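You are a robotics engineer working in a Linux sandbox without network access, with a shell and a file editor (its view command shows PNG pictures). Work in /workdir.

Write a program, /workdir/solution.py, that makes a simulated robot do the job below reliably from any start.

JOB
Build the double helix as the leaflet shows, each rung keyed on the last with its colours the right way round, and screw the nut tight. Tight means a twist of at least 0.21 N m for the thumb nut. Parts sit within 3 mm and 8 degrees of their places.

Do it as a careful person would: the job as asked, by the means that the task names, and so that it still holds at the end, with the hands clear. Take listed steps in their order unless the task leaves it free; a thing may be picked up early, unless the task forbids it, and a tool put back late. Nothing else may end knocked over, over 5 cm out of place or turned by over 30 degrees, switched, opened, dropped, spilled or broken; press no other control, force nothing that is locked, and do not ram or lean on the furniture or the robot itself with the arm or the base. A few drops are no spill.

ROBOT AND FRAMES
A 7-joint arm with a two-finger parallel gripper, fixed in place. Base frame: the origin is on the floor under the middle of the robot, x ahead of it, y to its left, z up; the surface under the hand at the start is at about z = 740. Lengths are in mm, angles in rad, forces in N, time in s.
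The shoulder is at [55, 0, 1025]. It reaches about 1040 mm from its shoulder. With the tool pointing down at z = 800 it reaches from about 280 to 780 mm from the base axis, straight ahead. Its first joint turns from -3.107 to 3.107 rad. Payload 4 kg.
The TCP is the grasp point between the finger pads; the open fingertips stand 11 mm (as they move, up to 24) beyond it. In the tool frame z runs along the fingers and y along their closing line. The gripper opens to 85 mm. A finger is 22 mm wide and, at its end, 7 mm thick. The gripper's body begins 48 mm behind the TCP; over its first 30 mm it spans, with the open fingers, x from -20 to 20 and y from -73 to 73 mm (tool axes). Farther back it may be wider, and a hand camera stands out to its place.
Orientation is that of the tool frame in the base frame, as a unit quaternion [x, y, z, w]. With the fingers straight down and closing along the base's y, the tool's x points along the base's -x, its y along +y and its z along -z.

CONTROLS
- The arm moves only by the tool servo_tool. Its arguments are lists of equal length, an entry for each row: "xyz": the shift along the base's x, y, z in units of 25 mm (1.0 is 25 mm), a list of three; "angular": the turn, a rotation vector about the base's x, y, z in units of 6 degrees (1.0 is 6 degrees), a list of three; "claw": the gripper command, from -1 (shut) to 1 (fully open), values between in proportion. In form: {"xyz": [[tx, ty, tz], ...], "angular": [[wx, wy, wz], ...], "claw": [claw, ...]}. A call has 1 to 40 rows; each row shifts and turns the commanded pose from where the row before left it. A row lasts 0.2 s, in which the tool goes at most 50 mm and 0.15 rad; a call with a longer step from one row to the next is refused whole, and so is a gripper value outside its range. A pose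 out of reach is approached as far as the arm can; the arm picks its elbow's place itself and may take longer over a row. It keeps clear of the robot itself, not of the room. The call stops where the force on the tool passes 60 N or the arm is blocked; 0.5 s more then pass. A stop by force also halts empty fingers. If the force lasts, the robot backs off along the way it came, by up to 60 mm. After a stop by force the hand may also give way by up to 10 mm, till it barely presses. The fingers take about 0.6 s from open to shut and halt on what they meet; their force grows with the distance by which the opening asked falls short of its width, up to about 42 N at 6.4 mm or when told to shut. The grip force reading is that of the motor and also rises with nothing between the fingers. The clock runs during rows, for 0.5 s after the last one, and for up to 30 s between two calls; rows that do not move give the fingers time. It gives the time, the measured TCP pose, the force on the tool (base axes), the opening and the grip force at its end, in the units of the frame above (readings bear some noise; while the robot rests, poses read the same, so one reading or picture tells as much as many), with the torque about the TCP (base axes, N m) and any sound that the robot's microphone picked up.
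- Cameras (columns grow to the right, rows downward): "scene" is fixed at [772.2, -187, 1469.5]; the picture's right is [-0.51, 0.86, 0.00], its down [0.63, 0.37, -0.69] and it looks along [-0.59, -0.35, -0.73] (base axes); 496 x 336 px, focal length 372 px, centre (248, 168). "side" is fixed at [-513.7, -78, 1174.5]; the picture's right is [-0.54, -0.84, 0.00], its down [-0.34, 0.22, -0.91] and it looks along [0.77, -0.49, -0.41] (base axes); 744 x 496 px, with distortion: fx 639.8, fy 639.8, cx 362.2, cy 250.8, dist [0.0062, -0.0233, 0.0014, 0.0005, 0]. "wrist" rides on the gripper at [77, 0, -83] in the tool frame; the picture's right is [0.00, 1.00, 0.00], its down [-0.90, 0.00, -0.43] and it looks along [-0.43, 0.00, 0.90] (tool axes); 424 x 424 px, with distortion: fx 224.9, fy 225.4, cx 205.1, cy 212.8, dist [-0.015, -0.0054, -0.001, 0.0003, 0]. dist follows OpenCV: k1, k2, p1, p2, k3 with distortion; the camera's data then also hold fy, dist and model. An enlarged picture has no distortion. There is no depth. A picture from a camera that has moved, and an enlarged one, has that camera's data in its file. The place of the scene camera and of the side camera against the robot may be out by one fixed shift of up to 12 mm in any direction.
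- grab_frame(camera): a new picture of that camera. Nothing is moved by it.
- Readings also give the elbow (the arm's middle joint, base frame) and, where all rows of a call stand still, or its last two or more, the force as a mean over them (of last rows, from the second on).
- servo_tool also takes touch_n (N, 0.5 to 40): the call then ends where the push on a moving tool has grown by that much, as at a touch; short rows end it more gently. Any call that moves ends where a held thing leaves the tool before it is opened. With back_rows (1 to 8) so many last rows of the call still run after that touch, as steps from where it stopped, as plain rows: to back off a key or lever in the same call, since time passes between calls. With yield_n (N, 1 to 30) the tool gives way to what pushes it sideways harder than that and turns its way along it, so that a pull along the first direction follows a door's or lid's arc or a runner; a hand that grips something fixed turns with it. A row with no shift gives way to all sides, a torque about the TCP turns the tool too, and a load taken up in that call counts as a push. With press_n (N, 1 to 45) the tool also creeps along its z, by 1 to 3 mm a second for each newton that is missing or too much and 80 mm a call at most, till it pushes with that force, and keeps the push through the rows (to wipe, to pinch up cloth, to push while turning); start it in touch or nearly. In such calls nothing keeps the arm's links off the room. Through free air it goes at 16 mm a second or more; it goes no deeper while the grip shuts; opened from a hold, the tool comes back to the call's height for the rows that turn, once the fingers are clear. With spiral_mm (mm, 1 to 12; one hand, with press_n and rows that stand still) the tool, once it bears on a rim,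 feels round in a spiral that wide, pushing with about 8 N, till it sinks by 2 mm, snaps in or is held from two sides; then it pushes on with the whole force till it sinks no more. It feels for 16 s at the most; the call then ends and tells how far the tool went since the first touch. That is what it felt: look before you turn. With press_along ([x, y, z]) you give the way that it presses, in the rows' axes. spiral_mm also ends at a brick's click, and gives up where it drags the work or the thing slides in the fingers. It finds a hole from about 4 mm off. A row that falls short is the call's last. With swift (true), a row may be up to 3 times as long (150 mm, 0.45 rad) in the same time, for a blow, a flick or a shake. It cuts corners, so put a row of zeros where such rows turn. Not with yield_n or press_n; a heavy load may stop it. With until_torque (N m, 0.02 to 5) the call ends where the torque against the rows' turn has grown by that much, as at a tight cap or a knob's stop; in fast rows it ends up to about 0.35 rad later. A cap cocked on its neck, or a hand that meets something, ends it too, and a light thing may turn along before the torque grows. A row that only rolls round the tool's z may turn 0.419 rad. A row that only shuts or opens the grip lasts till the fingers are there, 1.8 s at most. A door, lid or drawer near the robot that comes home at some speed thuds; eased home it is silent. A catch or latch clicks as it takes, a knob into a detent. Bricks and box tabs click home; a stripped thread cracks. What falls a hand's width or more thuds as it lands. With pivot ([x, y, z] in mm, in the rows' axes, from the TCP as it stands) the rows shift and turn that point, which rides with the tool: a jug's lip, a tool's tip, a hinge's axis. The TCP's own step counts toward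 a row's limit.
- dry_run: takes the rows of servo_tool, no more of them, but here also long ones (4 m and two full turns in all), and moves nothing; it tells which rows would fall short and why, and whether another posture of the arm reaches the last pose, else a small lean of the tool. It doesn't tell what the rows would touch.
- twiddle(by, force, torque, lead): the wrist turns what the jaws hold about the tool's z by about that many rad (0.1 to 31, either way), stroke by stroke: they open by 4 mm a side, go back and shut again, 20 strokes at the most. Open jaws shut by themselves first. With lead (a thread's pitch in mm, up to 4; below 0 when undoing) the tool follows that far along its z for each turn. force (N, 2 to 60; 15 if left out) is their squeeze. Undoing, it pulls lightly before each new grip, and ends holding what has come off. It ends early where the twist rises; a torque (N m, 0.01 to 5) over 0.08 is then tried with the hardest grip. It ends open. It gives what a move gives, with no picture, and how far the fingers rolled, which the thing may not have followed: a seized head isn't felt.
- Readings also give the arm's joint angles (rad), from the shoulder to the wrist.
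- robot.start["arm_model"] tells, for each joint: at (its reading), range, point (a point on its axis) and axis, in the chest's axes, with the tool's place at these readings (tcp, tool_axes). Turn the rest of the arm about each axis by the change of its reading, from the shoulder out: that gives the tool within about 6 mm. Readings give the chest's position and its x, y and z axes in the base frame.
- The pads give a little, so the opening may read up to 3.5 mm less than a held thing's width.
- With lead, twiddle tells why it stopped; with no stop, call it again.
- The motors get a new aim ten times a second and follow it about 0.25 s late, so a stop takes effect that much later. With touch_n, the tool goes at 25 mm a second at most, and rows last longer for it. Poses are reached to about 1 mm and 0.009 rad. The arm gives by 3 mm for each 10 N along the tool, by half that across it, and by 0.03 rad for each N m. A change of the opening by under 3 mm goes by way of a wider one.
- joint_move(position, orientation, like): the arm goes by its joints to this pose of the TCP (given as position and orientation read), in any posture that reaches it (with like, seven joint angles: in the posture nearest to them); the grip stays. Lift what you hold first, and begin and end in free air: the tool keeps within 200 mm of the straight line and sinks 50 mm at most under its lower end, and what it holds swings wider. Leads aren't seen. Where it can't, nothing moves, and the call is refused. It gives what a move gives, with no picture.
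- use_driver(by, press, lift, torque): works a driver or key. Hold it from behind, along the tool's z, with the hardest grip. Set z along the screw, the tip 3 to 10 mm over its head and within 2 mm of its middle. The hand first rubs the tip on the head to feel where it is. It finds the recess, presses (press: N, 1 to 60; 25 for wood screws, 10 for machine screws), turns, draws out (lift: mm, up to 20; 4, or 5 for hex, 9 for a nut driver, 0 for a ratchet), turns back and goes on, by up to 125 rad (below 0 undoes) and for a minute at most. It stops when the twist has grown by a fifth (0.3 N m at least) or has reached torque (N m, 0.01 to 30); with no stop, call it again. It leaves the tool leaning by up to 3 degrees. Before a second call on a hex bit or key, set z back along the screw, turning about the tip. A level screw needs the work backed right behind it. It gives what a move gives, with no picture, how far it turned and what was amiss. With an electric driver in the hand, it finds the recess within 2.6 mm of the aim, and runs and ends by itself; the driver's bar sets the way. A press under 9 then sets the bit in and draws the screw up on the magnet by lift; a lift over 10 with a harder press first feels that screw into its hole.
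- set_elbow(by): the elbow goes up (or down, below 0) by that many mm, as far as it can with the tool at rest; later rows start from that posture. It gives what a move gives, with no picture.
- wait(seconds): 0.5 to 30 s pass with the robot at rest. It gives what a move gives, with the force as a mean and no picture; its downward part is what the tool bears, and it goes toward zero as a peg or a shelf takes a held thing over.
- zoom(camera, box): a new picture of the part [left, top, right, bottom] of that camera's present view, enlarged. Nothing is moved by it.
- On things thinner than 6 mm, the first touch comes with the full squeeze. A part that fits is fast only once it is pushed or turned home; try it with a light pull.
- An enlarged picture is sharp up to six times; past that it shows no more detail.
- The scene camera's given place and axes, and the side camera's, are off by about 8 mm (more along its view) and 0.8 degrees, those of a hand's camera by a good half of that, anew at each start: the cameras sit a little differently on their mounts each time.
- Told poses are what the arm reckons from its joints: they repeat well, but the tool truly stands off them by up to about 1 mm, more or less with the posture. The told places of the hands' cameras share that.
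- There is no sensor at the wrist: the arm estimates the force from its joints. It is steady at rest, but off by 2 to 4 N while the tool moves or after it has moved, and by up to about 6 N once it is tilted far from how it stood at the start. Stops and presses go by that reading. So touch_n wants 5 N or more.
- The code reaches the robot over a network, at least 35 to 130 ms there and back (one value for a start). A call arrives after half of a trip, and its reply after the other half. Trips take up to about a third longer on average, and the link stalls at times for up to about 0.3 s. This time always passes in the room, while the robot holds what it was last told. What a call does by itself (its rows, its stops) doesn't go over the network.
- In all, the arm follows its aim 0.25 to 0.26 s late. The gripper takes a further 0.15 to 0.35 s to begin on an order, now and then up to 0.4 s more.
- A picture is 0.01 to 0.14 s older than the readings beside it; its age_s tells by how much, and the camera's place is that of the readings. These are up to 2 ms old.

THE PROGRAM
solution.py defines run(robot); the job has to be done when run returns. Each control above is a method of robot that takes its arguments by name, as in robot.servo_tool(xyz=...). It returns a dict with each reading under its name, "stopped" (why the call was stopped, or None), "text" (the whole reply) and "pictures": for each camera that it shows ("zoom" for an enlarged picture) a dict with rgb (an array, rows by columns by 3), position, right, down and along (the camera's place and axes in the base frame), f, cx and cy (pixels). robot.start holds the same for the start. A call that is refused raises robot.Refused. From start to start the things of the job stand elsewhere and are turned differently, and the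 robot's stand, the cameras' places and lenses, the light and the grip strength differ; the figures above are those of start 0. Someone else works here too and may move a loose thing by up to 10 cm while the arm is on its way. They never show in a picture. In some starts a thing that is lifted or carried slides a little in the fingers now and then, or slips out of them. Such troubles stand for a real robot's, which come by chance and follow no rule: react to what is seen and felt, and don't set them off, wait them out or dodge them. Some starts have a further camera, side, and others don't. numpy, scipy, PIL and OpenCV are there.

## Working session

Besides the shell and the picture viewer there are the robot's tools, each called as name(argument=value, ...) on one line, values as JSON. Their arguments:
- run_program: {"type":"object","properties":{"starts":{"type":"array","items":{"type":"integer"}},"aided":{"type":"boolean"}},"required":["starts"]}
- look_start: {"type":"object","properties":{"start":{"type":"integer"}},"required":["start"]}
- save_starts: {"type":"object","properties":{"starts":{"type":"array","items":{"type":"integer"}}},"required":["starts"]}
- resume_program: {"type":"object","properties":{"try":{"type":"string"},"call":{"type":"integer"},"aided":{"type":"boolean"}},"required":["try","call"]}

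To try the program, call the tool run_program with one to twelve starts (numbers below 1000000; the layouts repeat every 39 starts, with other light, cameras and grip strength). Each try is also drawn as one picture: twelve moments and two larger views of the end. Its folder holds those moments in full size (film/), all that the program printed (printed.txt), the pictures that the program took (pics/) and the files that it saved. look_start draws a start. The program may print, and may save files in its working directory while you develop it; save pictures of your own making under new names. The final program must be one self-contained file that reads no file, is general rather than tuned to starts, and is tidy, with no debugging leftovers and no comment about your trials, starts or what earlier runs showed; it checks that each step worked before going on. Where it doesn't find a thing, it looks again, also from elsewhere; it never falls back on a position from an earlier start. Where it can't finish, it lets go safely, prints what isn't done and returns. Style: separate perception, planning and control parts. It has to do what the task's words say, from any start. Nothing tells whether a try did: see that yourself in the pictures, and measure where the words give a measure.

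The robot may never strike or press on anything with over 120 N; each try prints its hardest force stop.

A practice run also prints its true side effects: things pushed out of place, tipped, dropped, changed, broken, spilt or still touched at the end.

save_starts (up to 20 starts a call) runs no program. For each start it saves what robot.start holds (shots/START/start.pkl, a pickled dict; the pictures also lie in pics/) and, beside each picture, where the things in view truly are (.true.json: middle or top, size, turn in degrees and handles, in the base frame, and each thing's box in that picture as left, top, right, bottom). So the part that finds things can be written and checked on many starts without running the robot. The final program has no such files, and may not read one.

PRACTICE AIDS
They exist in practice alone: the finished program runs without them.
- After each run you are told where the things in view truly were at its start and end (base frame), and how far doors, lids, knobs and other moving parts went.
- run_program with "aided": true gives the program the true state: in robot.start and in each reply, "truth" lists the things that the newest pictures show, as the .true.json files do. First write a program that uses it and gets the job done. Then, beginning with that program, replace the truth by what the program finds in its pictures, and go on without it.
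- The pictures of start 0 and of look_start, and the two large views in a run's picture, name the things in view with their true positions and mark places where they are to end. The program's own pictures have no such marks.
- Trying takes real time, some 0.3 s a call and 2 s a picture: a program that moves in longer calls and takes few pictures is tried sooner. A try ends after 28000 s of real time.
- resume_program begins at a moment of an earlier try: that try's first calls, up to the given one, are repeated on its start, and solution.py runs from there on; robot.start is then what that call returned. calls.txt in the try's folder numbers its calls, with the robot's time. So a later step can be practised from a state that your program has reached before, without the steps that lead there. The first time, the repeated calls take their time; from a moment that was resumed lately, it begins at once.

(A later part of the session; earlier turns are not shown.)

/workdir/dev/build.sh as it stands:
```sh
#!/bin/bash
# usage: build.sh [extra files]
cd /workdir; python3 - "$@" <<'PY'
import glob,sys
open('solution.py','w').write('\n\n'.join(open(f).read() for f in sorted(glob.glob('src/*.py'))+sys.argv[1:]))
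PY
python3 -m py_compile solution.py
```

```bash
cd /workdir && cat src/g_plan.py src/h_control.py
```

```text
# --------------------------------------------------------------------------
# Planning: grips, reach, clearance and routes
# --------------------------------------------------------------------------

LEAN = np.radians(20)       # keeps the hand's body off the rod down to the lowest seat
RUNG_OPENING = 30.0
NUT_OPENING = 48.0
HOVER = 55.0                # height over a grip from which the hand looks and sets out
DOWNWARD = np.diag([1.0, -1.0, -1.0])


def tool_axes(yaw, lean=0.0):
    """Fingers down and the camera toward `yaw`; the hand's body leans that way by `lean`."""
    return turn(UP * yaw) @ turn((0, lean, 0)) @ DOWNWARD


def rung_grip(lean=LEAN):
    """The tool's pose on a rung's +x arm, between the hub and the purple ball."""
    axes = tool_axes(0, lean)
    tips = np.array([28 - 9 * lean, 0, 2.5 + 11 * abs(np.sin(lean))])
    return Pose(tips - fingertip(ARM_WIDTH) * axes[:, 2], axes)


def nut_grip(yaw, lean=0.0):
    """The tool's pose on the nut, with the pads' middle line through the middle of the knob."""
    axes = tool_axes(yaw, lean)
    beyond = (9.0 - 11 * abs(np.sin(lean))) / np.cos(lean)
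    return Pose(UP * 12 - (fingertip(NUT_WIDTH) - beyond) * axes[:, 2], axes)


class Reach:
    """What the arm can do with its elbow up."""

    def __init__(self, start):
        model = start["arm_model"]
        chest = Pose(start["chest position"], np.array(start["chest axes"]).T)
        joints = chest(model["point"])
        self.shoulder = np.array([*joints[0, :2], joints[1, 2]])
        self.upper, self.fore, self.hand = (
            np.linalg.norm(a - b) for a, b in ((joints[3], joints[1]), (joints[5], joints[3]),
                                               (chest(model["tcp"]), joints[5])))
        self.longest = self.upper + self.fore

    def wrist(self, pose):
        return pose.p - self.hand * pose.R[:, 2] - self.shoulder

    def posture(self, pose):
        """Shoulder to wrist distance, the wrist's bend (all of it, and the part along the arm) and its roll."""
        wrist = self.wrist(pose)
        span = np.linalg.norm(wrist)
        corner = np.arccos(np.clip((span ** 2 + self.fore ** 2 - self.upper ** 2) / (2 * span * self.fore), -1, 1))
        pitch = np.arcsin(wrist[2] / span) - corner
        out = heading(bearing(wrist))
        forearm = out * np.cos(pitch) + UP * np.sin(pitch)
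        axis = np.cross(forearm, pose.R[:, 2])
        roll = np.arctan2(axis @ pose.R[:, 0], -axis @ pose.R[:, 1])
        return span, np.arccos(forearm @ pose.R[:, 2]), axis @ np.cross(UP, out), roll

    def strain(self, pose):
        """Zero in comfort, rising toward the joints' ends, infinite beyond them."""
        span, bend, forward, roll = self.posture(pose)
        margins = np.array([(self.longest - 7 - span) / 40, (span - 275) / 50, (1.95 - bend) / 0.15,
                            (forward - 0.1) / 0.25])
        if margins.min() < 0:
            return np.inf
        return float((np.maximum(1 - margins, 0) ** 2).sum() + 0.7 * max(abs(roll) - 2.9, 0) / 0.25)

    def within(self, pose):
        """The pose, moved toward or away from the shoulder until the arm has some room left."""
        wrist = self.wrist(pose)
        radius = np.hypot(wrist[0], wrist[1])
        near, far = (np.sqrt(max(span ** 2 - wrist[2] ** 2, 200.0 ** 2)) for span in (285, self.longest - 14))

        def at(r):
            return pose.shifted(heading(bearing(wrist)) * (r - radius))

        def overbent(r):
            return self.posture(at(r))[1] - 1.88

        best = np.clip(radius, near, far)
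        return at(brentq(overbent, near, best, xtol=0.5) if overbent(near) < 0 < overbent(best) else best)

    def swing(self, a, roll, b):
        """The turn about the vertical from a to b that keeps the last joint (now at `roll`) in its range."""
        here, there = bearing(self.wrist(a)), bearing(self.wrist(b))
        target = self.posture(b)[3]
        return (wrap(there - here) + target + wrap(b.yaw - there - target)
                - roll - wrap(a.yaw - here - roll))


def hand_spheres(opening, load=None):
    """Centres (tool frame) and radii of spheres that enclose the hand and its load."""
    half, tip = opening / 2, fingertip(opening)
    spheres = [(0, 0, z, 42) for z in (-115, -150, -190, -230)] + [(0, 0, -300, 55)]
    spheres += [(-38, 0, -92, 20), (-38, 0, -112, 20), (79, 0, -93, 24), (52, 0, -115, 14)]
    for s in (-1, 1):
        spheres += [(x, s * (half + 4), z, 7) for x in (-5, 5) for z in (tip - 6, tip - 16, tip - 26)]
        spheres += [(x, s * (half + y), tip - z, 11) for x in (-8, 8) for y, z in ((8, 37), (21, 47), (29, 62))]
        spheres += [(0, s * (43 + 0.25 * half), -62, 22), (0, s * 20, -72, 28), (58, s * 25, -150, 28)]
    if load is not None:
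        spheres += [(*load((x, 0, 12)), 16) for x in (-50, -25, 0, 25, 50)]
    spheres = np.array(spheres, float)
    return spheres[:, :3], spheres[:, 3]


class Thing:
    """A loose part: the nut, or a rung, whose kind is the colour of its +x arm."""

    def __init__(self, kind, pose):
        self.kind, self.pose = kind, pose
        if kind == "nut":
            self.name, self.ends, self.model, self.body = "nut", ["nut"], NUT, Drum(16, 0, NUT_HEIGHT)
            self.width, self.opening, self.spine = NUT_WIDTH, NUT_OPENING, [(0, 0, 10)]
        else:
            self.name, self.ends = f"{kind} and {PARTNER[kind]} rung", [kind, PARTNER[kind]]
            self.model, self.body = RUNG, RUNG_BODY
            self.width, self.opening, self.spine = ARM_WIDTH, RUNG_OPENING, [(x, 0, 10) for x in range(-44, 45, 22)]

    def by_arm(self, kind):
        """The part's pose with x along the arm of that colour."""
        return self.pose if kind == self.kind else self.pose @ HALF_TURN


RUNG_BODY = Block.box((-58, -22, 0), (58, 22, 25))


def grown(hull, points):
    """The convex hull, on the table, of a hull and further points."""
    return ConvexHull([p[:2] for p in points] + ([] if hull is None else list(hull.points[hull.vertices])))


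def outside(hull, points):
    """How far points lie outside a hull."""
    return (points[:, :2] @ hull.equations[:, :2].T + hull.equations[:, 2]).max(1)


class Scene:
    """What is known of the table."""

    def __init__(self):
        self.table = TABLE_Z
        self.stand = None
        self.levels = 0
        self.leaflet = None
        self.things = []
        self.spread = None
        self.ground = None

    def missing(self):
        """Whether a part that is still needed has not been seen."""
        kinds = [t.kind for t in self.things]
        return "nut" not in kinds or any(
            sum(k in pair for k in kinds) < sum(c in pair for c in STRAND[self.levels:]) for pair in PARTNER.items())

    def mark_ground(self, robot_at):
        """The job's things outline the part of the table that is theirs; with the robot, the room to move in."""
        self.spread = grown(self.spread, [t.pose.p for t in self.things] + [self.stand(70 * heading(a)) for a in range(6)])
        board = [] if self.leaflet is None else list(self.leaflet(leaflet_point([-210, 210], 150)))
        self.ground = grown(self.spread, [robot_at] + board)

    def obstacles(self, without=()):
        solids = [(t.body, t.pose) for t in self.things if t not in without]
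        if self.leaflet is not None:
            solids.append((LEAFLET_BODY, self.leaflet))
        if self.stand is not None and "stand" not in without:
            top = COLLAR_TOP + self.levels * HUB_HEIGHT + 9
            solids += [(Drum(70, 0, 17), self.stand), (Drum(5, 0, ROD_TOP + NUT_HEIGHT), self.stand),
                       (Drum(59 if self.levels else 15, 0, top), self.stand)]
        return solids

    def clearance(self, poses, opening, load=None, without=()):
        """The least gap between the hand, at each of the poses, and the things on the table."""
        centres, radii = hand_spheres(opening, load)
        points, radii = np.vstack([pose(centres) for pose in poses]), np.tile(radii, len(poses))
        gaps = np.full(len(points), 200.0)
        for solid, place in self.obstacles(without):
            gaps = np.minimum(gaps, solid.distance(place.inv()(points)) - radii)
        if self.ground is not None:
            low = points[:, 2] - radii < self.table + 270
            gaps[low] = np.minimum(gaps, 150 - outside(self.ground, points) - radii)[low]
        return gaps.reshape(len(poses), -1).min(1)


LEAFLET_BODY = leaflet_body(5)


def pose_cost(scene, reach, poses, opening, without=()):
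    """How awkward it is to hold these poses: infinite if one is out of reach or touches something."""
    strain = max(reach.strain(pose) for pose in poses)
    if not np.isfinite(strain):
        return np.inf
    gap = scene.clearance(poses, opening, without=without).min()
    return strain + 2 * max(1 - gap / 25, 0) ** 2 if gap > 4 else np.inf


def route(scene, reach, a, roll, b, opening, load=None, without=()):
    """Legs of poses from a to b: up, round the shoulder as low as is clear, and down. None if there is no way."""
    swing = reach.swing(a, roll, b)
    polar = [(np.linalg.norm(v[:2]), bearing(v)) for v in (a.p - reach.shoulder, b.p - reach.shoulder)]
    arc = wrap(polar[1][1] - polar[0][1])
    level_a, level_b = turn(-UP * a.yaw) @ a.R, turn(-UP * b.yaw) @ b.R
    lean = rotvec(level_b @ level_a.T)
    count = int(max(np.linalg.norm(b.p - a.p) / 20, abs(swing) / 0.1, np.linalg.norm(lean) / 0.1)) + 2

    def across(s, floor, inward):
        radius = polar[0][0] + s * (polar[1][0] - polar[0][0]) - inward * np.sin(np.pi * s)
        p = reach.shoulder + radius * heading(polar[0][1] + s * arc)
        climb = min(1.4 * s, 1) if b.p[2] > a.p[2] else max(1.4 * s - 0.4, 0)
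        p[2] = max(floor, a.p[2] + climb * (b.p[2] - a.p[2]))
        return reach.within(Pose(p, turn(UP * (a.yaw + s * swing)) @ turn(s * lean) @ level_a))

    def column(pose, floor):
        rise = floor - pose.p[2]
        return [reach.within(pose.raised(dz)) for dz in np.linspace(0, rise, int(rise / 20) + 2)[1:]] if rise > 0 else []

    ends = scene.clearance([a, b], opening, load, without)
    lowest, best = min(a.p[2], b.p[2]), (-10, None)
    for floor in np.arange(lowest, max(lowest, scene.table + 350) + 1, 30):
        for inward in (0, 70, 140, -70):
            legs = [column(a, floor), [across(s, floor, inward) for s in np.linspace(0, 1, count)[1:]],
                    column(b, floor)[-2::-1] + [b]]
            poses = [pose for leg in legs for pose in leg]
            away = np.array([[sum(np.multiply(pose.gap(end), (1, 100))) for end in (a, b)] for pose in poses])
            wanted = np.minimum((ends - 6 + 0.1 * away).min(1), 22)
            spare = (scene.clearance(poses, opening, load, without) - wanted).min()
            if spare >= 0:
                return legs
            best = max(best, (spare, legs), key=lambda way: way[0])
    return best[1]


# --------------------------------------------------------------------------
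# Planning: which part next, and by which end
# --------------------------------------------------------------------------

RUNG_GRIP = rung_grip()
LOOK = 45.0                 # height of a held part over the rod's tip when the stand is measured
DETOUR = 6.0                # the cost of putting a part down and taking it anew


def pick_cost(scene, reach, thing, grip):
    return pose_cost(scene, reach, [grip, reach.within(grip.raised(HOVER))], thing.opening, (thing,))


def ways_to_take(reach, thing, colour):
    """(extra cost, the end that is held, the tool's pose); a way that does not suit the rod means a detour."""
    if thing.kind == "nut":
        grips = [(lean, thing.pose @ nut_grip(flat, lean))
                 for flat in np.radians(np.arange(15, 360, 30)) for lean in (0, -0.2, -0.4, -0.55)]
        return [(0.1 * abs(reach.posture(grip)[3]) + (DETOUR - lean) * (lean < 0), "nut", grip) for lean, grip in grips]
    return [(0, colour, thing.by_arm(colour) @ RUNG_GRIP)] + [
        (DETOUR + abs(lean - LEAN) + 0.5 * k, kind, thing.by_arm(kind) @ rung_grip(lean) @ roll)
        for kind in thing.ends for lean in (LEAN, 0, -LEAN) for k, roll in enumerate((Pose(), HALF_TURN))]


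def best_grip(scene, reach, thing, colour):
    """The cheapest of the ways to take a part, best by its arm of that colour; its cost is infinite if none works."""
    best = (np.inf, None, None)
    for extra, kind, grip in sorted(ways_to_take(reach, thing, colour), key=lambda way: way[0]):
        if extra < best[0]:
            best = min(best, (extra + pick_cost(scene, reach, thing, grip), kind, grip), key=lambda way: way[0])
    return best


def fit_for_rod(part, load):
    """Whether a part lies in the fingers well enough to be carried to its place on the rod."""
    tool = load.inv()
    if part.kind == "nut":
        return load.tilt < 0.05 and np.linalg.norm(load(UP * 12)[:2]) < 1.5 and load.p[2] < 32
    x, _, z = tool(UP * 18) - RUNG_GRIP(UP * 18)
    return abs(x) < 5 and -3.5 < z < 6 and tool.tilt > LEAN - 0.06 and tool.gap(RUNG_GRIP)[1] < 0.2


def carry_cost(scene, reach, place):
    """How awkward it is to carry a rung by its +x arm between the rod's tip and that place."""
    low = place @ RUNG_GRIP
    high = low.raised(scene.stand.p[2] + ROD_TOP + 12 - place.p[2])
    return pose_cost(scene, reach, [low, low.raised(45), high], 24, ("stand",))


def thread_cost(scene, reach, level, colour):
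    return carry_cost(scene, reach, scene.stand @ strand_end(level, colour))


def work_cost(scene, reach):
    """How awkward the worst of the remaining parts is to put on, with the stand where it is."""
    bare = copy.copy(scene)
    bare.things = []
    nut = nut_grip(bearing(scene.stand.p - reach.shoulder)).shifted(scene.stand(UP * (ROD_TOP + 12)))
    return max([reach.strain(nut)] + [min(thread_cost(bare, reach, level, colour) for colour in (own, PARTNER[own]))
                                      for level, own in enumerate(STRAND) if level >= scene.levels])


def stand_is_workable(scene, reach):
    return work_cost(scene, reach) < 1.5 and reach.posture(
        nut_grip(0).shifted(scene.stand(UP * (ROD_TOP + 12))))[0] < reach.longest - 12


def stand_place(scene, reach):
    """The nearest place for the stand at which the hand can work on it, best with nothing in the way."""
    trial, options = copy.copy(scene), []
    inward = bearing(reach.shoulder - scene.stand.p)
    for distance in range(12, 121, 12):
        for side in np.radians(np.arange(0, 360, 30)):
            margin = scene.stand.shifted((distance - 6) * heading(inward + side))
            trial.stand = margin
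            if outside(scene.spread, margin.p[None])[0] < -30 and stand_is_workable(trial, reach):
                place = scene.stand.shifted(distance * heading(inward + side))
                crowd = sum(np.linalg.norm((t.pose(t.spine) - place.p)[:, :2], axis=1).min() < 92 for t in scene.things)
                options.append((crowd + distance / 20 + 0.1 * abs(wrap(side)), place))
        if options and distance >= 36:
            break
    return min(options, key=lambda option: option[0], default=(0, None))[1]


def rod_grip(scene, reach):
    """The tool's pose on the rod, above the rungs, with the fingers pointing away from the robot."""
    axes = tool_axes(bearing(scene.stand.p - reach.shoulder), -0.5)
    height = np.clip(seat(scene.levels).p[2] + 26, 185, ROD_TOP - 3)
    return Pose(scene.stand(UP * height) - 12 * axes[:, 2], axes)


def choose_rung(scene, reach):
    """The rung for the next level and the arm to carry it by, or None.

    The rungs are shared out over all open levels, so that few have to be put down in between.
    """
    rungs = [t for t in scene.things if t.kind != "nut"]
    costs, ways = np.full((len(STRAND) - scene.levels, len(rungs)), 1e4), {}
    later = copy.copy(scene)
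    for i, own in enumerate(STRAND[scene.levels:]):
        later.levels = scene.levels + i
        for colour in (own, PARTNER[own]):
            threading = thread_cost(later, reach, later.levels, colour)
            for j, rung in enumerate(rungs):
                if colour not in rung.ends or np.isinf(threading):
                    continue
                if i == 0:
                    cost = 1.2 * (threading + best_grip(scene, reach, rung, colour)[0])
                else:
                    cost = threading + min(pick_cost(later, reach, rung, rung.by_arm(colour) @ RUNG_GRIP), 1.5 * DETOUR)
                if cost < costs[i, j]:
                    costs[i, j], ways[i, j] = cost, (rung, colour)
    costs[0] -= 1e4 * (costs[0] < 1e4)
    chosen = dict(zip(*linear_sum_assignment(costs)))
    return ways.get((0, chosen.get(0)))


def free_spot(scene, reach, thing, grips, near, keep_off=()):
    """A bare place for a part, close to `near`, where each of the grips (poses on the part) is possible."""
    ticks = np.arange(-500, 501, 20.0)
    places = np.array([(scene.stand.p[0] + x, scene.stand.p[1] + y, scene.table) for x in ticks for y in ticks])
    places = places[outside(scene.spread, places) < -10]
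    radius = np.linalg.norm((places - reach.shoulder)[:, :2], axis=1)
    effort = np.linalg.norm(places - near, axis=1) / 300 + np.maximum(np.abs(radius - 520) - 70, 0) / 50
    solids = scene.obstacles((thing,)) + list(keep_off)
    options = []
    for yaw in np.arange(0, 2 * np.pi, np.pi / 6):
        points = (places[:, None] + Pose.flat((0, 0, 0), yaw)(thing.spine)).reshape(-1, 3)
        room = np.min([solid.distance(at.inv()(points)) for solid, at in solids], 0).reshape(len(places), -1).min(1)
        options += [(e + max(60 - r, 0) / 20, Pose.flat(p, yaw)) for e, r, p in zip(effort, room, places) if r > 32]
    best = (np.inf, None)
    for cost, spot in sorted(options, key=lambda o: o[0]):
        if cost >= best[0]:
            break
        for grip in grips:
            cost += pick_cost(scene, reach, thing, spot @ grip) if cost < best[0] else 0
        best = min(best, (cost, spot), key=lambda o: o[0])
    return best[1]


def viewpoints(reach, table, middle, side):
    """Poses for looking over the table: four along an arc, from that side on, then others to fall back on."""
    places = [(0.55, 490, 500, 0), (0, 430, 500, 0.4), (0, 490, 500, 0), (-0.55, 490, 500, 0),
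              (-0.3, 660, 420, 0), (0.3, 660, 420, 0), (0.8, 400, 420, 0), (0.25, 380, 420, 0),
              (-0.25, 380, 420, 0), (-0.8, 400, 420, 0), (-1.15, 520, 480, 0), (1.15, 520, 480, 0)]
    return [overlook(reach, reach.shoulder * (1, 1, 0) + radius * heading(middle + side * angle) + UP * table, *how)
            for angle, radius, *how in places]


def overlook(reach, point, height, outward=0.0):
    """A pose with the camera at that height over a point of the table, looking down or by that angle outward."""
    axes = tool_axes(bearing(point - reach.shoulder), -0.35 - outward)
    return reach.within(Pose(point + UP * height - axes @ (77, 0, -83), axes))


def calibration_poses(reach, stand):
    """Poses over the rod that show the stand from all sides."""
    out = bearing(stand.p - reach.shoulder)
    return [reach.within(Pose(stand.p + heading(out + yaw) * (30 + 20 * lean) + UP * 290, tool_axes(out + yaw, lean)))
            for yaw, lean in ((2.4, 0.35), (1.2, 0), (0, -0.25), (-1.2, 0.1), (-2.4, 0.35))]
# --------------------------------------------------------------------------
# Control: the hand and the cameras
# --------------------------------------------------------------------------

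class Hand:
    """Moves the tool. `aim` follows the commanded pose and `pose` the measured one."""

    def __init__(self, robot):
        self.robot, self.claw = robot, 1.0
        self.take(robot.start, anchor=True)

    def take(self, reply, anchor=False):
        self.reply = reply
        self.pose = Pose(reply["position"], Rotation.from_quat(reply["orientation"]).as_matrix())
        self.opening, self.roll = reply["opening"], reply["joint angles"][6]
        if anchor:
            self.aim = self.pose

    def follow(self, poses, step=40.0, **options):
        """Go through the poses, in rows of at most `step` mm. Tells whether the last one was reached."""
        rows, last = [], self.aim
        for pose in poses:
            shift, spin = pose.p - last.p, rotvec(pose.R @ last.R.T)
            count = int(max(np.linalg.norm(shift) / step, np.linalg.norm(spin) / 0.14)) + 1
            rows += [(shift / count, spin / count)] * count
            last = pose
        for i in range(0, len(rows), 40):
            shifts, spins = (np.array(column) for column in zip(*rows[i:i + 40]))
            for shift, spin in zip(shifts, spins):
                self.aim = Pose(self.aim.p + shift, turn(spin) @ self.aim.R)
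            self.take(self.robot.servo_tool(xyz=(shifts / 25).tolist(), angular=(spins / np.radians(6)).tolist(),
                                            claw=[self.claw] * len(shifts), **options))
            if self.reply["stopped"] or "out of reach" in self.reply["text"] or self.pose.gap(self.aim)[0] > 6:
                self.aim = self.pose
                return False
        return True

    def go(self, pose, step=25.0):
        return self.follow([pose], step)

    def steer(self, pose, step=10.0):
        """A move through free air; part of what the tool misses by is made up in the next move."""
        reached = self.go(pose, step)
        self.aim = Pose(self.aim.p + 0.6 * (self.pose.p - self.aim.p),
                        turn(0.4 * rotvec(self.pose.R @ self.aim.R.T)) @ self.aim.R)
        return reached

    def feel(self, pose, step, force):
        """A straight move that ends at a touch. Tells whether it got through without one."""
        start = self.aim
        if self.follow([pose], step, touch_n=force):
            return True
        if "row's line" in (self.reply["stopped"] or ""):
            way = pose.p - start.p
            share = (self.pose.p - start.p) @ way / max(way @ way, 1e-9)
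            spin = np.clip(share, 0, 1) * rotvec(pose.R @ start.R.T)
            self.aim = Pose(start.p + share * way, turn(spin) @ start.R)
        return False

    def settle(self):
        self.take(self.robot.wait(seconds=0.6))

    def open_to(self, opening):
        self.claw = float(np.clip(opening / 42.5 - 1, -1, 1))
        still = [[0.0, 0.0, 0.0]] * 2
        self.take(self.robot.servo_tool(xyz=still, angular=still, claw=[self.claw] * 2))

    def shut(self):
        self.open_to(0)

    def twiddle(self, by, torque):
        """Turn the nut; the fingers end open. Tells whether the twist rose to that torque."""
        self.take(self.robot.twiddle(by=by, force=15, torque=torque, lead=np.sign(by) * THREAD_PITCH), anchor=True)
        self.claw = self.opening / 42.5 - 1
        return "torque asked for" in (self.reply["stopped"] or "")


class Eyes:
    """Takes pictures; those of the wrist camera come with the calibrated mount and the fingers' outline."""

    def __init__(self, robot, hand):
        self.robot, self.hand = robot, hand
        self.mount, self.calibrated = Pose(), False
        self.first = View(robot.start["pictures"]["wrist"])
        self.camera = hand.pose.inv() @ self.first.told

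    def wrist_view(self, picture, screens):
        fingers = finger_screens(self.hand.opening, 1.0 if self.calibrated else 9.0)
        return View(picture, self.mount, [(fingers, self.hand.pose), *screens])

    def frame(self, camera="wrist", screens=()):
        picture = self.robot.grab_frame(camera=camera)["pictures"][camera]
        return self.wrist_view(picture, screens) if camera == "wrist" else View(picture)

    def close_up(self, points, margin, screens=()):
        """An enlarged picture of the wrist camera around the points, with `margin` mm to spare."""
        local = (self.hand.pose @ self.camera @ self.mount).inv()(np.atleast_2d(points))
        uv, spare = self.first.pixels(local), margin * self.first.f / np.maximum(local[:, 2:], 30)
        low, high = (uv - spare).min(0), (uv + spare).max(0)
        size = np.array(self.first.rgb.shape[1::-1])
        side = np.clip((high - low).max(), size.max() / 6, size.min())
        corner = np.clip((low + high - side) / 2, 0, size - side)
        box = np.clip([*corner, *(corner + side)], 0, size.max()).round(1).tolist()
        return self.wrist_view(self.robot.zoom(camera="wrist", box=box)["pictures"]["zoom"], screens)
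```

```bash
cd /workdir && cat src/i_job.py; cat dev/boot.py dev/mkresume.py dev/x4.py
```

```text
# --------------------------------------------------------------------------
# The job
# --------------------------------------------------------------------------

SNUG, TIGHT = 0.3, 0.38     # N m: the nut is run down to the first twist and checked with the second
MOST_STEPS = 120
MOST_SETBACKS = 8           # in a row, without another part going on


class Setback(Exception):
    """A step did not work out; the message tells what was seen or felt."""


class Builder:
    def __init__(self, robot):
        self.robot = robot
        self.hand = Hand(robot)
        self.eyes = Eyes(robot, self.hand)
        self.reach = Reach(robot.start)
        self.scene = Scene()
        self.look = Lookout(self.eyes, self.scene)
        self.middle = self.first_glance()
        self.views = []
        self.held = self.load = None        # the part in the fingers and its pose in the tool frame
        self.threaded = None                # the kind of a part that may be on the rod, but is not yet proven
        self.stale = True                   # whether the table has to be looked over again
        self.tight = False

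    # ---- moving about

    def travel(self, goal):
        hand = self.hand
        for _ in range(3):
            load = self.load if self.held is not None and self.held.kind != "nut" else None
            legs = route(self.scene, self.reach, hand.aim, hand.roll, goal, hand.opening, load)
            if legs is None:
                raise Setback("there is no clear way for the hand")
            arrived = hand.follow([pose for leg in legs for pose in leg + leg[-1:]])
            hand.settle()
            trace("travel", arrived, hand, self.reach.posture(goal))
            self.check_grip()
            if arrived:
                return
        raise Setback("the hand did not get where it was sent")

    def rise(self, by):
        self.hand.go(self.reach.within(self.hand.aim.raised(by)))

    # ---- finding things

    def first_glance(self):
        """The bearing of the work from the shoulder, as the fixed camera shows it."""
        view, ahead = self.eyes.frame("scene"), self.hand.pose.p
        found = [(pose, q) for _, pose, q in find_rungs(view, TABLE_Z, ahead, 850)]
        places = [pose.p for pose, q in found + find_stand(view, TABLE_Z, ahead, 850) if q > 0.6] or [ahead]
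        facing = bearing(ahead - self.reach.shoulder)
        sides = [wrap(bearing(p - self.reach.shoulder) - facing) for p in places]
        return facing + float(np.mean(np.percentile(sides, (10, 90))))

    def survey(self):
        """Look over the table, from more and more places until nothing is missing."""
        scene, look, hand = self.scene, self.look, self.hand
        side = 1 if wrap(bearing(hand.pose.p - self.reach.shoulder) - self.middle) > 0 else -1
        self.views, stands, nut = [], [], None
        for pose in viewpoints(self.reach, scene.table, self.middle, side):
            self.travel(pose)
            if hand.opening < 80:
                hand.open_to(85)
            view = self.eyes.frame()
            self.views.append(view)
            stands += look.stands(view, view.pose.p, 400)
            nut = nut or look.nut(view, view.pose.p, 400)
            stand, q = max(stands, key=lambda f: f[1], default=(None, 0))
            if q >= SURE and (scene.stand is None or np.linalg.norm(stand.p - scene.stand.p) > 12):
                scene.stand = Pose.flat((*stand.p[:2], scene.table), stand.yaw)
            if len(self.views) >= 4 and scene.stand is not None:
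                if len(self.views) == 4 or scene.leaflet is None:
                    look.leaflet([*self.views[1:], self.eyes.frame("scene")])
                scene.things = [nut] if nut else []
                look.take_stock(self.views)
                if not scene.missing():
                    break
        if scene.stand is None:
            raise Setback("the stand is not to be seen")
        scene.mark_ground(self.reach.shoulder)
        self.stale = False

    def calibrate(self):
        """Find the wrist camera's true place from views of the stand from all sides."""
        sightings = []
        for pose in calibration_poses(self.reach, self.scene.stand):
            self.travel(pose)
            sightings += filter(None, [self.look.stand()])
        if len(sightings) < 4:
            raise Setback("the stand was not seen from all sides")
        mount, stand, misses = calibrate(sightings, self.scene.stand)
        if max(misses) > 0.7 and len(sightings) > 4:
            del sightings[int(np.argmax(misses))]
            mount, stand, misses = calibrate(sightings, self.scene.stand)
        trace("mount", mount, stand, misses)
        if max(misses) > 0.7:
            raise Setback("the views of the stand do not agree")
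        self.eyes.mount, self.eyes.calibrated = mount, True
        self.scene.stand, self.scene.table = stand, stand.p[2]
        for view in self.views:
            view.mount = mount
        self.look.leaflet(self.views[1:])
        self.look.take_stock(self.views)

    # ---- taking and putting down

    def check_grip(self):
        if self.held is not None and self.hand.opening < self.held.width - 6:
            raise Setback(f"the fingers have closed: the {self.held.name} is out of them")

    def measure_load(self):
        self.check_grip()
        load = self.look.held(self.held, self.load)
        if load is None:
            raise Setback(f"the {self.held.name} is not seen in the fingers")
        self.load = load

    def grasp(self, part, grip):
        """Come down on a part that has just been measured, and shut the fingers on it."""
        hand = self.hand
        hand.steer(grip.raised(28), 20)
        hand.steer(grip.raised(24))
        if not hand.feel(grip, 6, 10):
            raise Setback(f"the fingers met something over the {part.name}")
        hand.shut()
        trace("shut", hand)
        if abs(hand.opening - part.width) > 3.5:
            raise Setback(f"the fingers did not close on the {part.name}")
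        self.held, self.load = part, hand.pose.inv() @ part.pose

    def take(self, thing, colour):
        """Pick a part up from the table; a rung, if it can be, by its arm of that colour."""
        scene, reach = self.scene, self.reach
        self.hand.open_to(thing.opening)
        for _ in range(3):
            _, kind, grip = best_grip(scene, reach, thing, colour)
            if grip is None:
                raise Setback(f"there is no way for the hand to take the {thing.name}")
            self.travel(reach.within(grip.raised(HOVER)))
            self.look.neighbours(thing.pose.p)
            if not self.look.measure(thing):
                raise Setback(f"the {thing.name} is not where it was seen")
            _, kind, grip = best_grip(scene, reach, thing, colour)
            if grip is not None and np.less(reach.within(grip.raised(HOVER)).gap(self.hand.pose), (25, 0.3)).all():
                break
        else:
            raise Setback(f"no way of taking the {thing.name} holds at a closer look")
        self.grasp(Thing(kind, thing.by_arm(kind)), grip)
        scene.things = [t for t in scene.things if t is not thing]
        self.hand.go(grip.raised(30), 10)
        self.measure_load()

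    def put_down(self, colour=None, keep_off=()):
        """Lay the held part on a bare place of the table where it can be taken for the rod, by that arm."""
        hand, thing = self.hand, self.held
        again = nut_grip(0) if thing.kind == "nut" else thing.pose.inv() @ thing.by_arm(colour or thing.kind) @ RUNG_GRIP
        spot = free_spot(self.scene, self.reach, thing, [self.load.inv(), again], hand.pose.p, keep_off)
        if spot is None:
            raise Setback(f"there is no room to lay the {thing.name} down")
        self.travel(self.reach.within(spot.raised(HOVER) @ self.load.inv()))
        self.load = self.look.held(thing, self.load) or self.load
        hand.go(spot.raised(35) @ self.load.inv())
        hand.feel(spot.raised(-1.5) @ self.load.inv(), 4, 7)
        trace("put", hand, spot.inv() @ hand.pose @ self.load)
        self.stale |= (hand.pose @ self.load).p[2] > self.scene.table + 3
        hand.open_to(thing.opening)
        thing.pose, self.held = spot, None
        self.scene.things.append(thing)
        self.rise(HOVER)

    def free_hand(self):
        """After a setback: take a part that is still held off the rod and lay it down, and come clear."""
        hand = self.hand
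        if self.held is not None and hand.opening < self.held.width - 6:
            self.held = None
        if self.held is not None:
            if self.threaded and self.height() < ROD_TOP + 10:
                if not hand.feel(hand.aim.raised(ROD_TOP + 25 - self.height()), 5, 20):
                    self.check_grip()
                    self.held = None
        if self.held is not None:
            self.threaded = None
            self.put_down()
        elif hand.claw == -1:
            hand.open_to(max(hand.opening + 10, 24))
            self.rise(45)

    # ---- the stand

    def shift_stand(self):
        """Lift the stand by its rod to where the hand can work on it, if it is not there yet."""
        scene, hand = self.scene, self.hand
        goal = stand_place(scene, self.reach)
        trace("shift stand", scene.stand, goal)
        if goal is None:
            raise Setback("there is no place for the stand where the hand can work on it")
        way = [(Drum(80, 0, 60), scene.stand.shifted(s * (goal.p - scene.stand.p))) for s in (0.5, 1)]
        for thing in scene.things:
            if any(solid.distance(at.inv()(thing.pose(thing.spine))).min() < 12 for solid, at in way):
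                self.take(thing, thing.kind)
                self.put_down(keep_off=way)
                return
        hand.open_to(RUNG_OPENING)
        grip = rod_grip(scene, self.reach)
        self.travel(grip.shifted(-45 * grip.R[:, 2]))
        if self.look.stand() is None or rod_grip(scene, self.reach).gap(grip)[0] > 10:
            raise Setback("the stand is not where it was")
        grip = rod_grip(scene, self.reach)
        hand.steer(grip.shifted(-30 * grip.R[:, 2]))
        if not hand.feel(grip, 5, 8):
            raise Setback("the fingers met something at the rod")
        hand.shut()
        trace("rod", hand)
        if abs(hand.opening - 8) > 3.5:
            raise Setback("the fingers did not close on the rod")
        there = grip.shifted(goal.p - scene.stand.p)
        hand.follow([grip.raised(9), grip.raised(9), there.raised(9), there.raised(9), there], 3)
        trace("rod there", hand)
        hand.open_to(RUNG_OPENING)
        scene.stand = scene.stand.shifted((hand.pose.p - grip.p) * (1, 1, 0))
        hand.go(hand.aim.shifted(-45 * grip.R[:, 2]))
        if self.look.stand() is None:
            raise Setback("the stand is not where it was put")

    def height(self):
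        """How high the held part is on the stand."""
        return (self.hand.pose @ self.load).p[2] - self.scene.stand.p[2]

    def over_tip(self, place):
        """Bring the held part just over the rod's tip. `place(z)` is its pose at that height of the stand."""
        hand, scene = self.hand, self.scene
        for _ in range(3):
            before = scene.stand
            self.travel(self.reach.within(place(ROD_TOP + LOOK) @ self.load.inv()))
            self.measure_load()
            if self.look.stand([(self.held.model, hand.pose @ self.load)]) is None:
                raise Setback("the stand is not where it was")
            if scene.stand.gap(before)[0] < 10:
                break
            if not stand_is_workable(scene, self.reach):
                raise Setback("the stand has moved out of the hand's reach")
        for heights in ((22, 12), (7, 3)):
            if not fit_for_rod(self.held, self.load):
                raise Setback(f"the {self.held.name} has slid in the fingers")
            for height in heights:
                hand.steer(place(ROD_TOP + height) @ self.load.inv())
            if height > 3:
                self.measure_load()
        trace("over tip", hand, place(ROD_TOP + 3).inv() @ hand.pose @ self.load)

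    def thread(self, place, depth, force):
        """Set the held part on the rod, its underside at least `depth` below the tip."""
        for _ in range(3):
            self.over_tip(place)
            self.threaded = self.held.kind
            self.hand.feel(place(ROD_TOP - depth - 4) @ self.load.inv(), 3, force)
            self.measure_load()
            trace("threaded", self.hand, self.height())
            if self.height() < ROD_TOP - depth:
                return
            self.hand.go(self.hand.aim.raised(25), 10)
        raise Setback(f"the {self.held.name} does not go onto the rod")

    # ---- the rungs

    def lower_rung(self, place):
        """Carry the rung down the rod until its slot is over the keys below."""
        hand, bottom = self.hand, seat(self.scene.levels).p[2]
        ease = np.zeros(3)
        for _ in range(5):
            through = hand.feel(place(bottom + 8).shifted(ease) @ self.load.inv(), 5, 14)
            trace("slide", hand, self.height())
            self.measure_load()
            if through:
                break
            ease += np.clip(0.15 * np.array(hand.reply["force"]), -0.6, 0.6) * (1, 1, 0)
            hand.go(place(self.height() + 2).shifted(ease) @ self.load.inv(), 3)
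        else:
            raise Setback("the rung sticks on the rod")
        for yaw in (0, 0.05, -0.05, 0.11, -0.11):
            turned = Pose.flat((0, 0, 0), yaw) @ self.load.inv()
            hand.go(place(bottom + 6) @ turned, 3)
            hand.feel(place(bottom - 2) @ turned, 2, 7)
            self.measure_load()
            trace("seat", hand, self.height() - bottom)
            if self.height() < bottom + 1.5:
                return
        raise Setback("the rung does not go down over the keys")

    def add_rung(self):
        scene, level = self.scene, self.scene.levels
        choice = choose_rung(scene, self.reach)
        if choice is None:
            raise Setback(f"no {STRAND[level]} and {PARTNER[STRAND[level]]} rung is within reach")
        rung, colour = choice
        trace("level", level, colour, rung.pose)
        self.take(rung, colour)
        if self.held.kind != colour or not fit_for_rod(self.held, self.load):
            self.put_down(colour)
            return

        def place(z):
            return scene.stand @ Pose.flat(UP * z, strand_end(level, colour).yaw)

        self.thread(place, 8, 10)
        self.lower_rung(place)
        self.hand.open_to(24)
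        self.held = None
        self.hand.go(self.hand.aim.raised(45))

    def check_rung(self):
        """Count the rung that went onto the rod if it sits in its place; else take it off again."""
        scene, hand, colour = self.scene, self.hand, self.threaded
        home = scene.stand @ strand_end(scene.levels, colour)
        if (home @ RUNG_GRIP).raised(45).gap(hand.pose)[0] > 12:
            hand.open_to(24)
            self.travel((home @ RUNG_GRIP).raised(45))
        rung = self.look.on_rod(home)
        if rung is not None and rung.kind == colour and np.less(rung.pose.gap(home), (2, 0.09)).all():
            scene.levels, self.threaded = scene.levels + 1, None
            hand.go(hand.aim.shifted(home.R[:, 0] * 30))
        elif rung is None:
            self.threaded = None
            raise Setback("no rung is seen in its place on the rod")
        else:
            ends = [Thing(kind, rung.by_arm(kind)) for kind in rung.ends]
            part = min(ends, key=lambda end: carry_cost(scene, self.reach, end.pose))
            self.travel((part.pose @ RUNG_GRIP).raised(45))
            self.grasp(part, part.pose @ RUNG_GRIP)
            raise Setback("the rung does not sit in its place")

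    # ---- the nut

    def add_nut(self):
        scene, hand = self.scene, self.hand
        nut = next((t for t in scene.things if t.kind == "nut"), None)
        if nut is None:
            raise Setback("the nut is not to be seen")
        self.take(nut, "nut")
        if not fit_for_rod(self.held, self.load):
            self.put_down()
            return
        yaw = bearing(scene.stand.p - self.reach.shoulder) - self.load.inv().yaw
        self.thread(lambda z: Pose.flat(scene.stand.p + UP * z, yaw), 4.5, 6)
        hand.twiddle(2 * np.pi, SNUG)
        self.held = None

    def screw_nut(self):
        """Run the nut down and tighten it, setting the fingers true to it before each call."""
        scene, hand = self.scene, self.hand
        upright = nut_grip(bearing(scene.stand.p - self.reach.shoulder))
        if hand.pose.gap(Pose(scene.stand(UP * (ROD_TOP + 16)), hand.pose.R))[0] > 12:
            hand.open_to(NUT_OPENING)
            self.travel(self.reach.within(upright.shifted(scene.stand(UP * (ROD_TOP + 25)))))
        last, firm = np.inf, False
        for _ in range(12):
            nut = self.look.nut_on_rod()
            if nut is None:
                self.threaded = None
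                raise Setback("the nut is not seen on the rod")
            height = nut.p[2] - scene.stand.p[2]
            seated = height < NUT_SEAT + 0.8
            trace("nut", height, hand)
            if firm and height > last - 0.3 and not seated:
                hand.twiddle(-np.pi / 2, SNUG)
            axes = tool_axes(hand.pose.yaw)
            hand.steer(Pose(nut.p + upright.p, axes), 5)
            check = firm and seated
            firm, last = hand.twiddle(0.5 if check else 12, TIGHT if check else SNUG), height
            if check and firm:
                self.tight = True
                self.rise(90)
                return
        raise Setback("the nut does not come tight")

    # ---- the whole

    def step(self):
        scene = self.scene
        if self.held is not None or self.hand.claw == -1:
            self.free_hand()
        elif self.threaded == "nut":
            self.screw_nut()
        elif self.threaded:
            self.check_rung()
        elif self.stale:
            self.survey()
        elif not self.eyes.calibrated:
            self.calibrate()
        elif not stand_is_workable(scene, self.reach):
            self.shift_stand()
        elif scene.levels < len(STRAND):
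            self.add_rung()
        else:
            self.add_nut()

    def build(self):
        setbacks = 0
        for _ in range(MOST_STEPS):
            levels = self.scene.levels
            try:
                self.step()
            except (Setback, self.robot.Refused) as setback:
                print(f"Setback: {setback}.")
                self.stale, setbacks = True, setbacks + 1
            setbacks *= self.scene.levels == levels
            if self.tight or setbacks > MOST_SETBACKS:
                break

    def stop(self):
        """Let go safely and come clear."""
        try:
            self.free_hand()
        except (Setback, self.robot.Refused):
            if self.held is not None:
                self.hand.feel(self.hand.aim.raised(self.scene.table + 27 - self.hand.aim.p[2]), 5, 7)
            self.hand.open_to(self.hand.opening + 12)
        self.rise(80)


def run(robot):
    builder = Builder(robot)
    builder.build()
    if builder.tight:
        print("Done: all rungs sit in their places and the nut is tight.")
    else:
        builder.stop()
        print(f"Not done: {len(STRAND) - builder.scene.levels} rungs are not in place and the nut is not tight.")
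import sys,glob,json,pickle,time
sys.path.insert(0,'/workdir/dev')
from util import load
for _f in sorted(glob.glob('/workdir/src/*.py')): exec(compile(open(_f).read(),_f,'exec'))
exec(open('/workdir/dev/dbg.py').read())
def draw(view,S,pose,k=1,im=None,col=(0,0,255)):
    if im is None: im=cv2.resize(view.rgb[:,:,::-1].astype(np.uint8),None,fx=k,fy=k,interpolation=cv2.INTER_CUBIC)
    P,_=visible_outline(S,pose.inv()(view.pose.p)); P=pose(P); P=P[view.shows(P)]
    for u in view.project(P): cv2.circle(im,tuple(np.round((u+.5)*k*8-4).astype(int)),9,col,-1,cv2.LINE_AA,3)
    return im
def truth(i):
    T={}
    for f in glob.glob(f'/workdir/shots/{i}/pics/*.true.json'):
        for t in json.load(open(f))['things']: T[(t['name'],tuple(t['centre']))]=t
    return list(T.values())
def pics_of(run):
    return [f for f in sorted(glob.glob(f'/workdir/runs/{run}*/pics/*.png'),key=lambda f:int(f.split('/')[-1].split('_')[0])) if '/000_' not in f]
class Replay:
    """fake robot that hands out the recorded pictures from an index on"""
    def __init__(s,run,k):
        s.files=pics_of(run); s.k=k; s.used=[]
        st=int(glob.glob(f'/workdir/runs/{run}*')[0].split('start')[-1])
        s.start=pickle.load(open('/workdir/shots/0/start.pkl','rb'))
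        s.first=load(glob.glob(f'/workdir/runs/{run}*/pics/000_wrist.png')[0])
    def next(s,key):
        f=s.files[s.k]; s.k+=1; s.used.append(f)
        assert (key=='zoom')==('zoom' in f),(key,f)
        return {'pictures':{key:load(f)}}
    def grab_frame(s,camera): return s.next(camera)
    def zoom(s,camera,box): return s.next('zoom')
def restore(run,i):
    sn=pickle.load(open(glob.glob(f'/workdir/runs/{run}*/snaps.pkl')[0],'rb'))[i]
    rob=Replay(run,sn['pic']); hand=Hand(rob); eyes=Eyes(rob,hand); eyes.first=View(rob.first); scene=Scene()
    def dec(x):
        k=x[0]
        if k=='P': return Pose(x[1],x[2])
        if k=='T': return Thing(x[1],dec(x[2]))
        if k=='S': return globals()[x[1]]
        if k=='L': return [dec(y) for y in x[1]]
        if k=='V': return View(load(rob.files[x[1]]),dec(x[2]),[(finger_screens(x[4],1 if sn['cal'] else 9),dec(x[3]))] if x[3] else [])
        return x[1]
    for k in ('stand','leaflet','things'): setattr(scene,k,dec(sn[k]))
    scene.table,scene.levels=sn['table'],sn['levels']
    for k in ('spread','ground'): setattr(scene,k,None if sn[k] is None else ConvexHull(sn[k]))
    eyes.mount,eyes.calibrated=dec(sn['mount']),sn['cal']
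    hand.pose,hand.aim,hand.roll,hand.opening=dec(sn['pose']),dec(sn['aim']),sn['roll'],sn['opening']
    look=Lookout(eyes,scene); args=dec(sn['args'])
    return look,sn['name'],args
# usage: mkresume.py run snap  -> dev/state.py with restore_into(builder)
import sys,glob,pickle,base64
sn=pickle.load(open(glob.glob(f'/workdir/runs/{sys.argv[1]}*/snaps.pkl')[0],'rb'))[int(sys.argv[2])]
open('/workdir/dev/state.py','w').write('''
import base64
SN=pickle.loads(base64.b64decode(%r))
def dec(x):
    k=x[0]
    if k=='P': return Pose(x[1],x[2])
    if k=='T': return Thing(x[1],dec(x[2]))
    if k=='L': return [dec(y) for y in x[1]]
    return x[1]
def resumed(robot):
    if 'wrist' not in robot.start.get('pictures',{}): robot.start.setdefault('pictures',{}).update(robot.grab_frame(camera='wrist')['pictures'])
    w=robot.wait(seconds=0.5)
    for k in w:
        if k!='pictures': robot.start.setdefault(k,w[k])
    if 'arm_model' not in robot.start: robot.start['arm_model']=%r
    b=Builder(robot); sc=b.scene
    for k in ('stand','leaflet','things'): setattr(sc,k,dec(SN[k]))
    sc.table,sc.levels=SN['table'],SN['levels']
    for k in ('spread','ground'): setattr(sc,k,None if SN[k] is None else ConvexHull(SN[k]))
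    b.eyes.mount,b.eyes.calibrated=dec(SN['mount']),SN['cal']
    b.hand.claw=-1 if robot.start['gripper_force']>10 else b.hand.opening/42.5-1
    b.middle=bearing(sc.stand.p-b.reach.shoulder)
    return b
'''%(base64.b64encode(pickle.dumps(sn)),pickle.load(open('/workdir/shots/0/start.pkl','rb'))['arm_model']))
def run(robot):
    b=resumed(robot); hand=b.hand; sc=b.scene; rng=np.random.default_rng(1)
    def truth():
        hand.open_to(85)
        b.travel(overlook(b.reach,b.reach.shoulder*(1,1,0)+490*heading(b.middle)+UP*740,520))
        T=robot.grab_frame(camera='wrist')['truth']; T=T['things'] if isinstance(T,dict) else T
        return [t for t in T if 'rung' in t['name'] or 'thumb' in t['name']]
    T=truth()
    for k in range(22):
        flat=[t for t in T if t.get('tilt',0)<3 and t['foot_top_z'][0]<742]
        sc.things=[Thing('nut' if 'nut' in t['name'] else t['name'].split()[0],Pose.flat((*t['centre'][:2],sc.table),np.radians(t['yaw']))) for t in T]
        opts=[(th,kind) for th,t in zip(sc.things,T) if t in flat for kind in th.ends if best_grip(sc,b.reach,th,kind)[0]<3]
        if not opts: break
        th,kind=opts[rng.integers(len(opts))]
        mode=k%4
        try:
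            b.take(th,kind)
            p=[th.pose.p+UP*200, (th.pose.p+sc.stand.p)/2+UP*260, sc.stand.p+50*heading(rng.uniform(0,6))+UP*260, sc.stand.p+8*heading(rng.uniform(0,6))+UP*250][mode]
            b.travel(b.reach.within(Pose.flat(p,b.middle+rng.uniform(-1,1))@b.load.inv()) if kind!='nut' else Pose(p+UP*25,tool_axes(b.middle)))
        except Setback as e: print(e)
        b.held=None; old=T; hand.open_to(30 if kind!='nut' else 48); hand.settle(); T=truth()
        print('DROP',mode,kind,(p-sc.stand.p).round(),[(t['name'][:3],(np.array(t['centre'])-sc.stand.p).round(),t['yaw'],t.get('tilt'),t['foot_top_z']) for t in T if t not in old],len(T))
```

```bash
cd /workdir && dev/build.sh dev/dbg.py && nproc
```

```text
2
```

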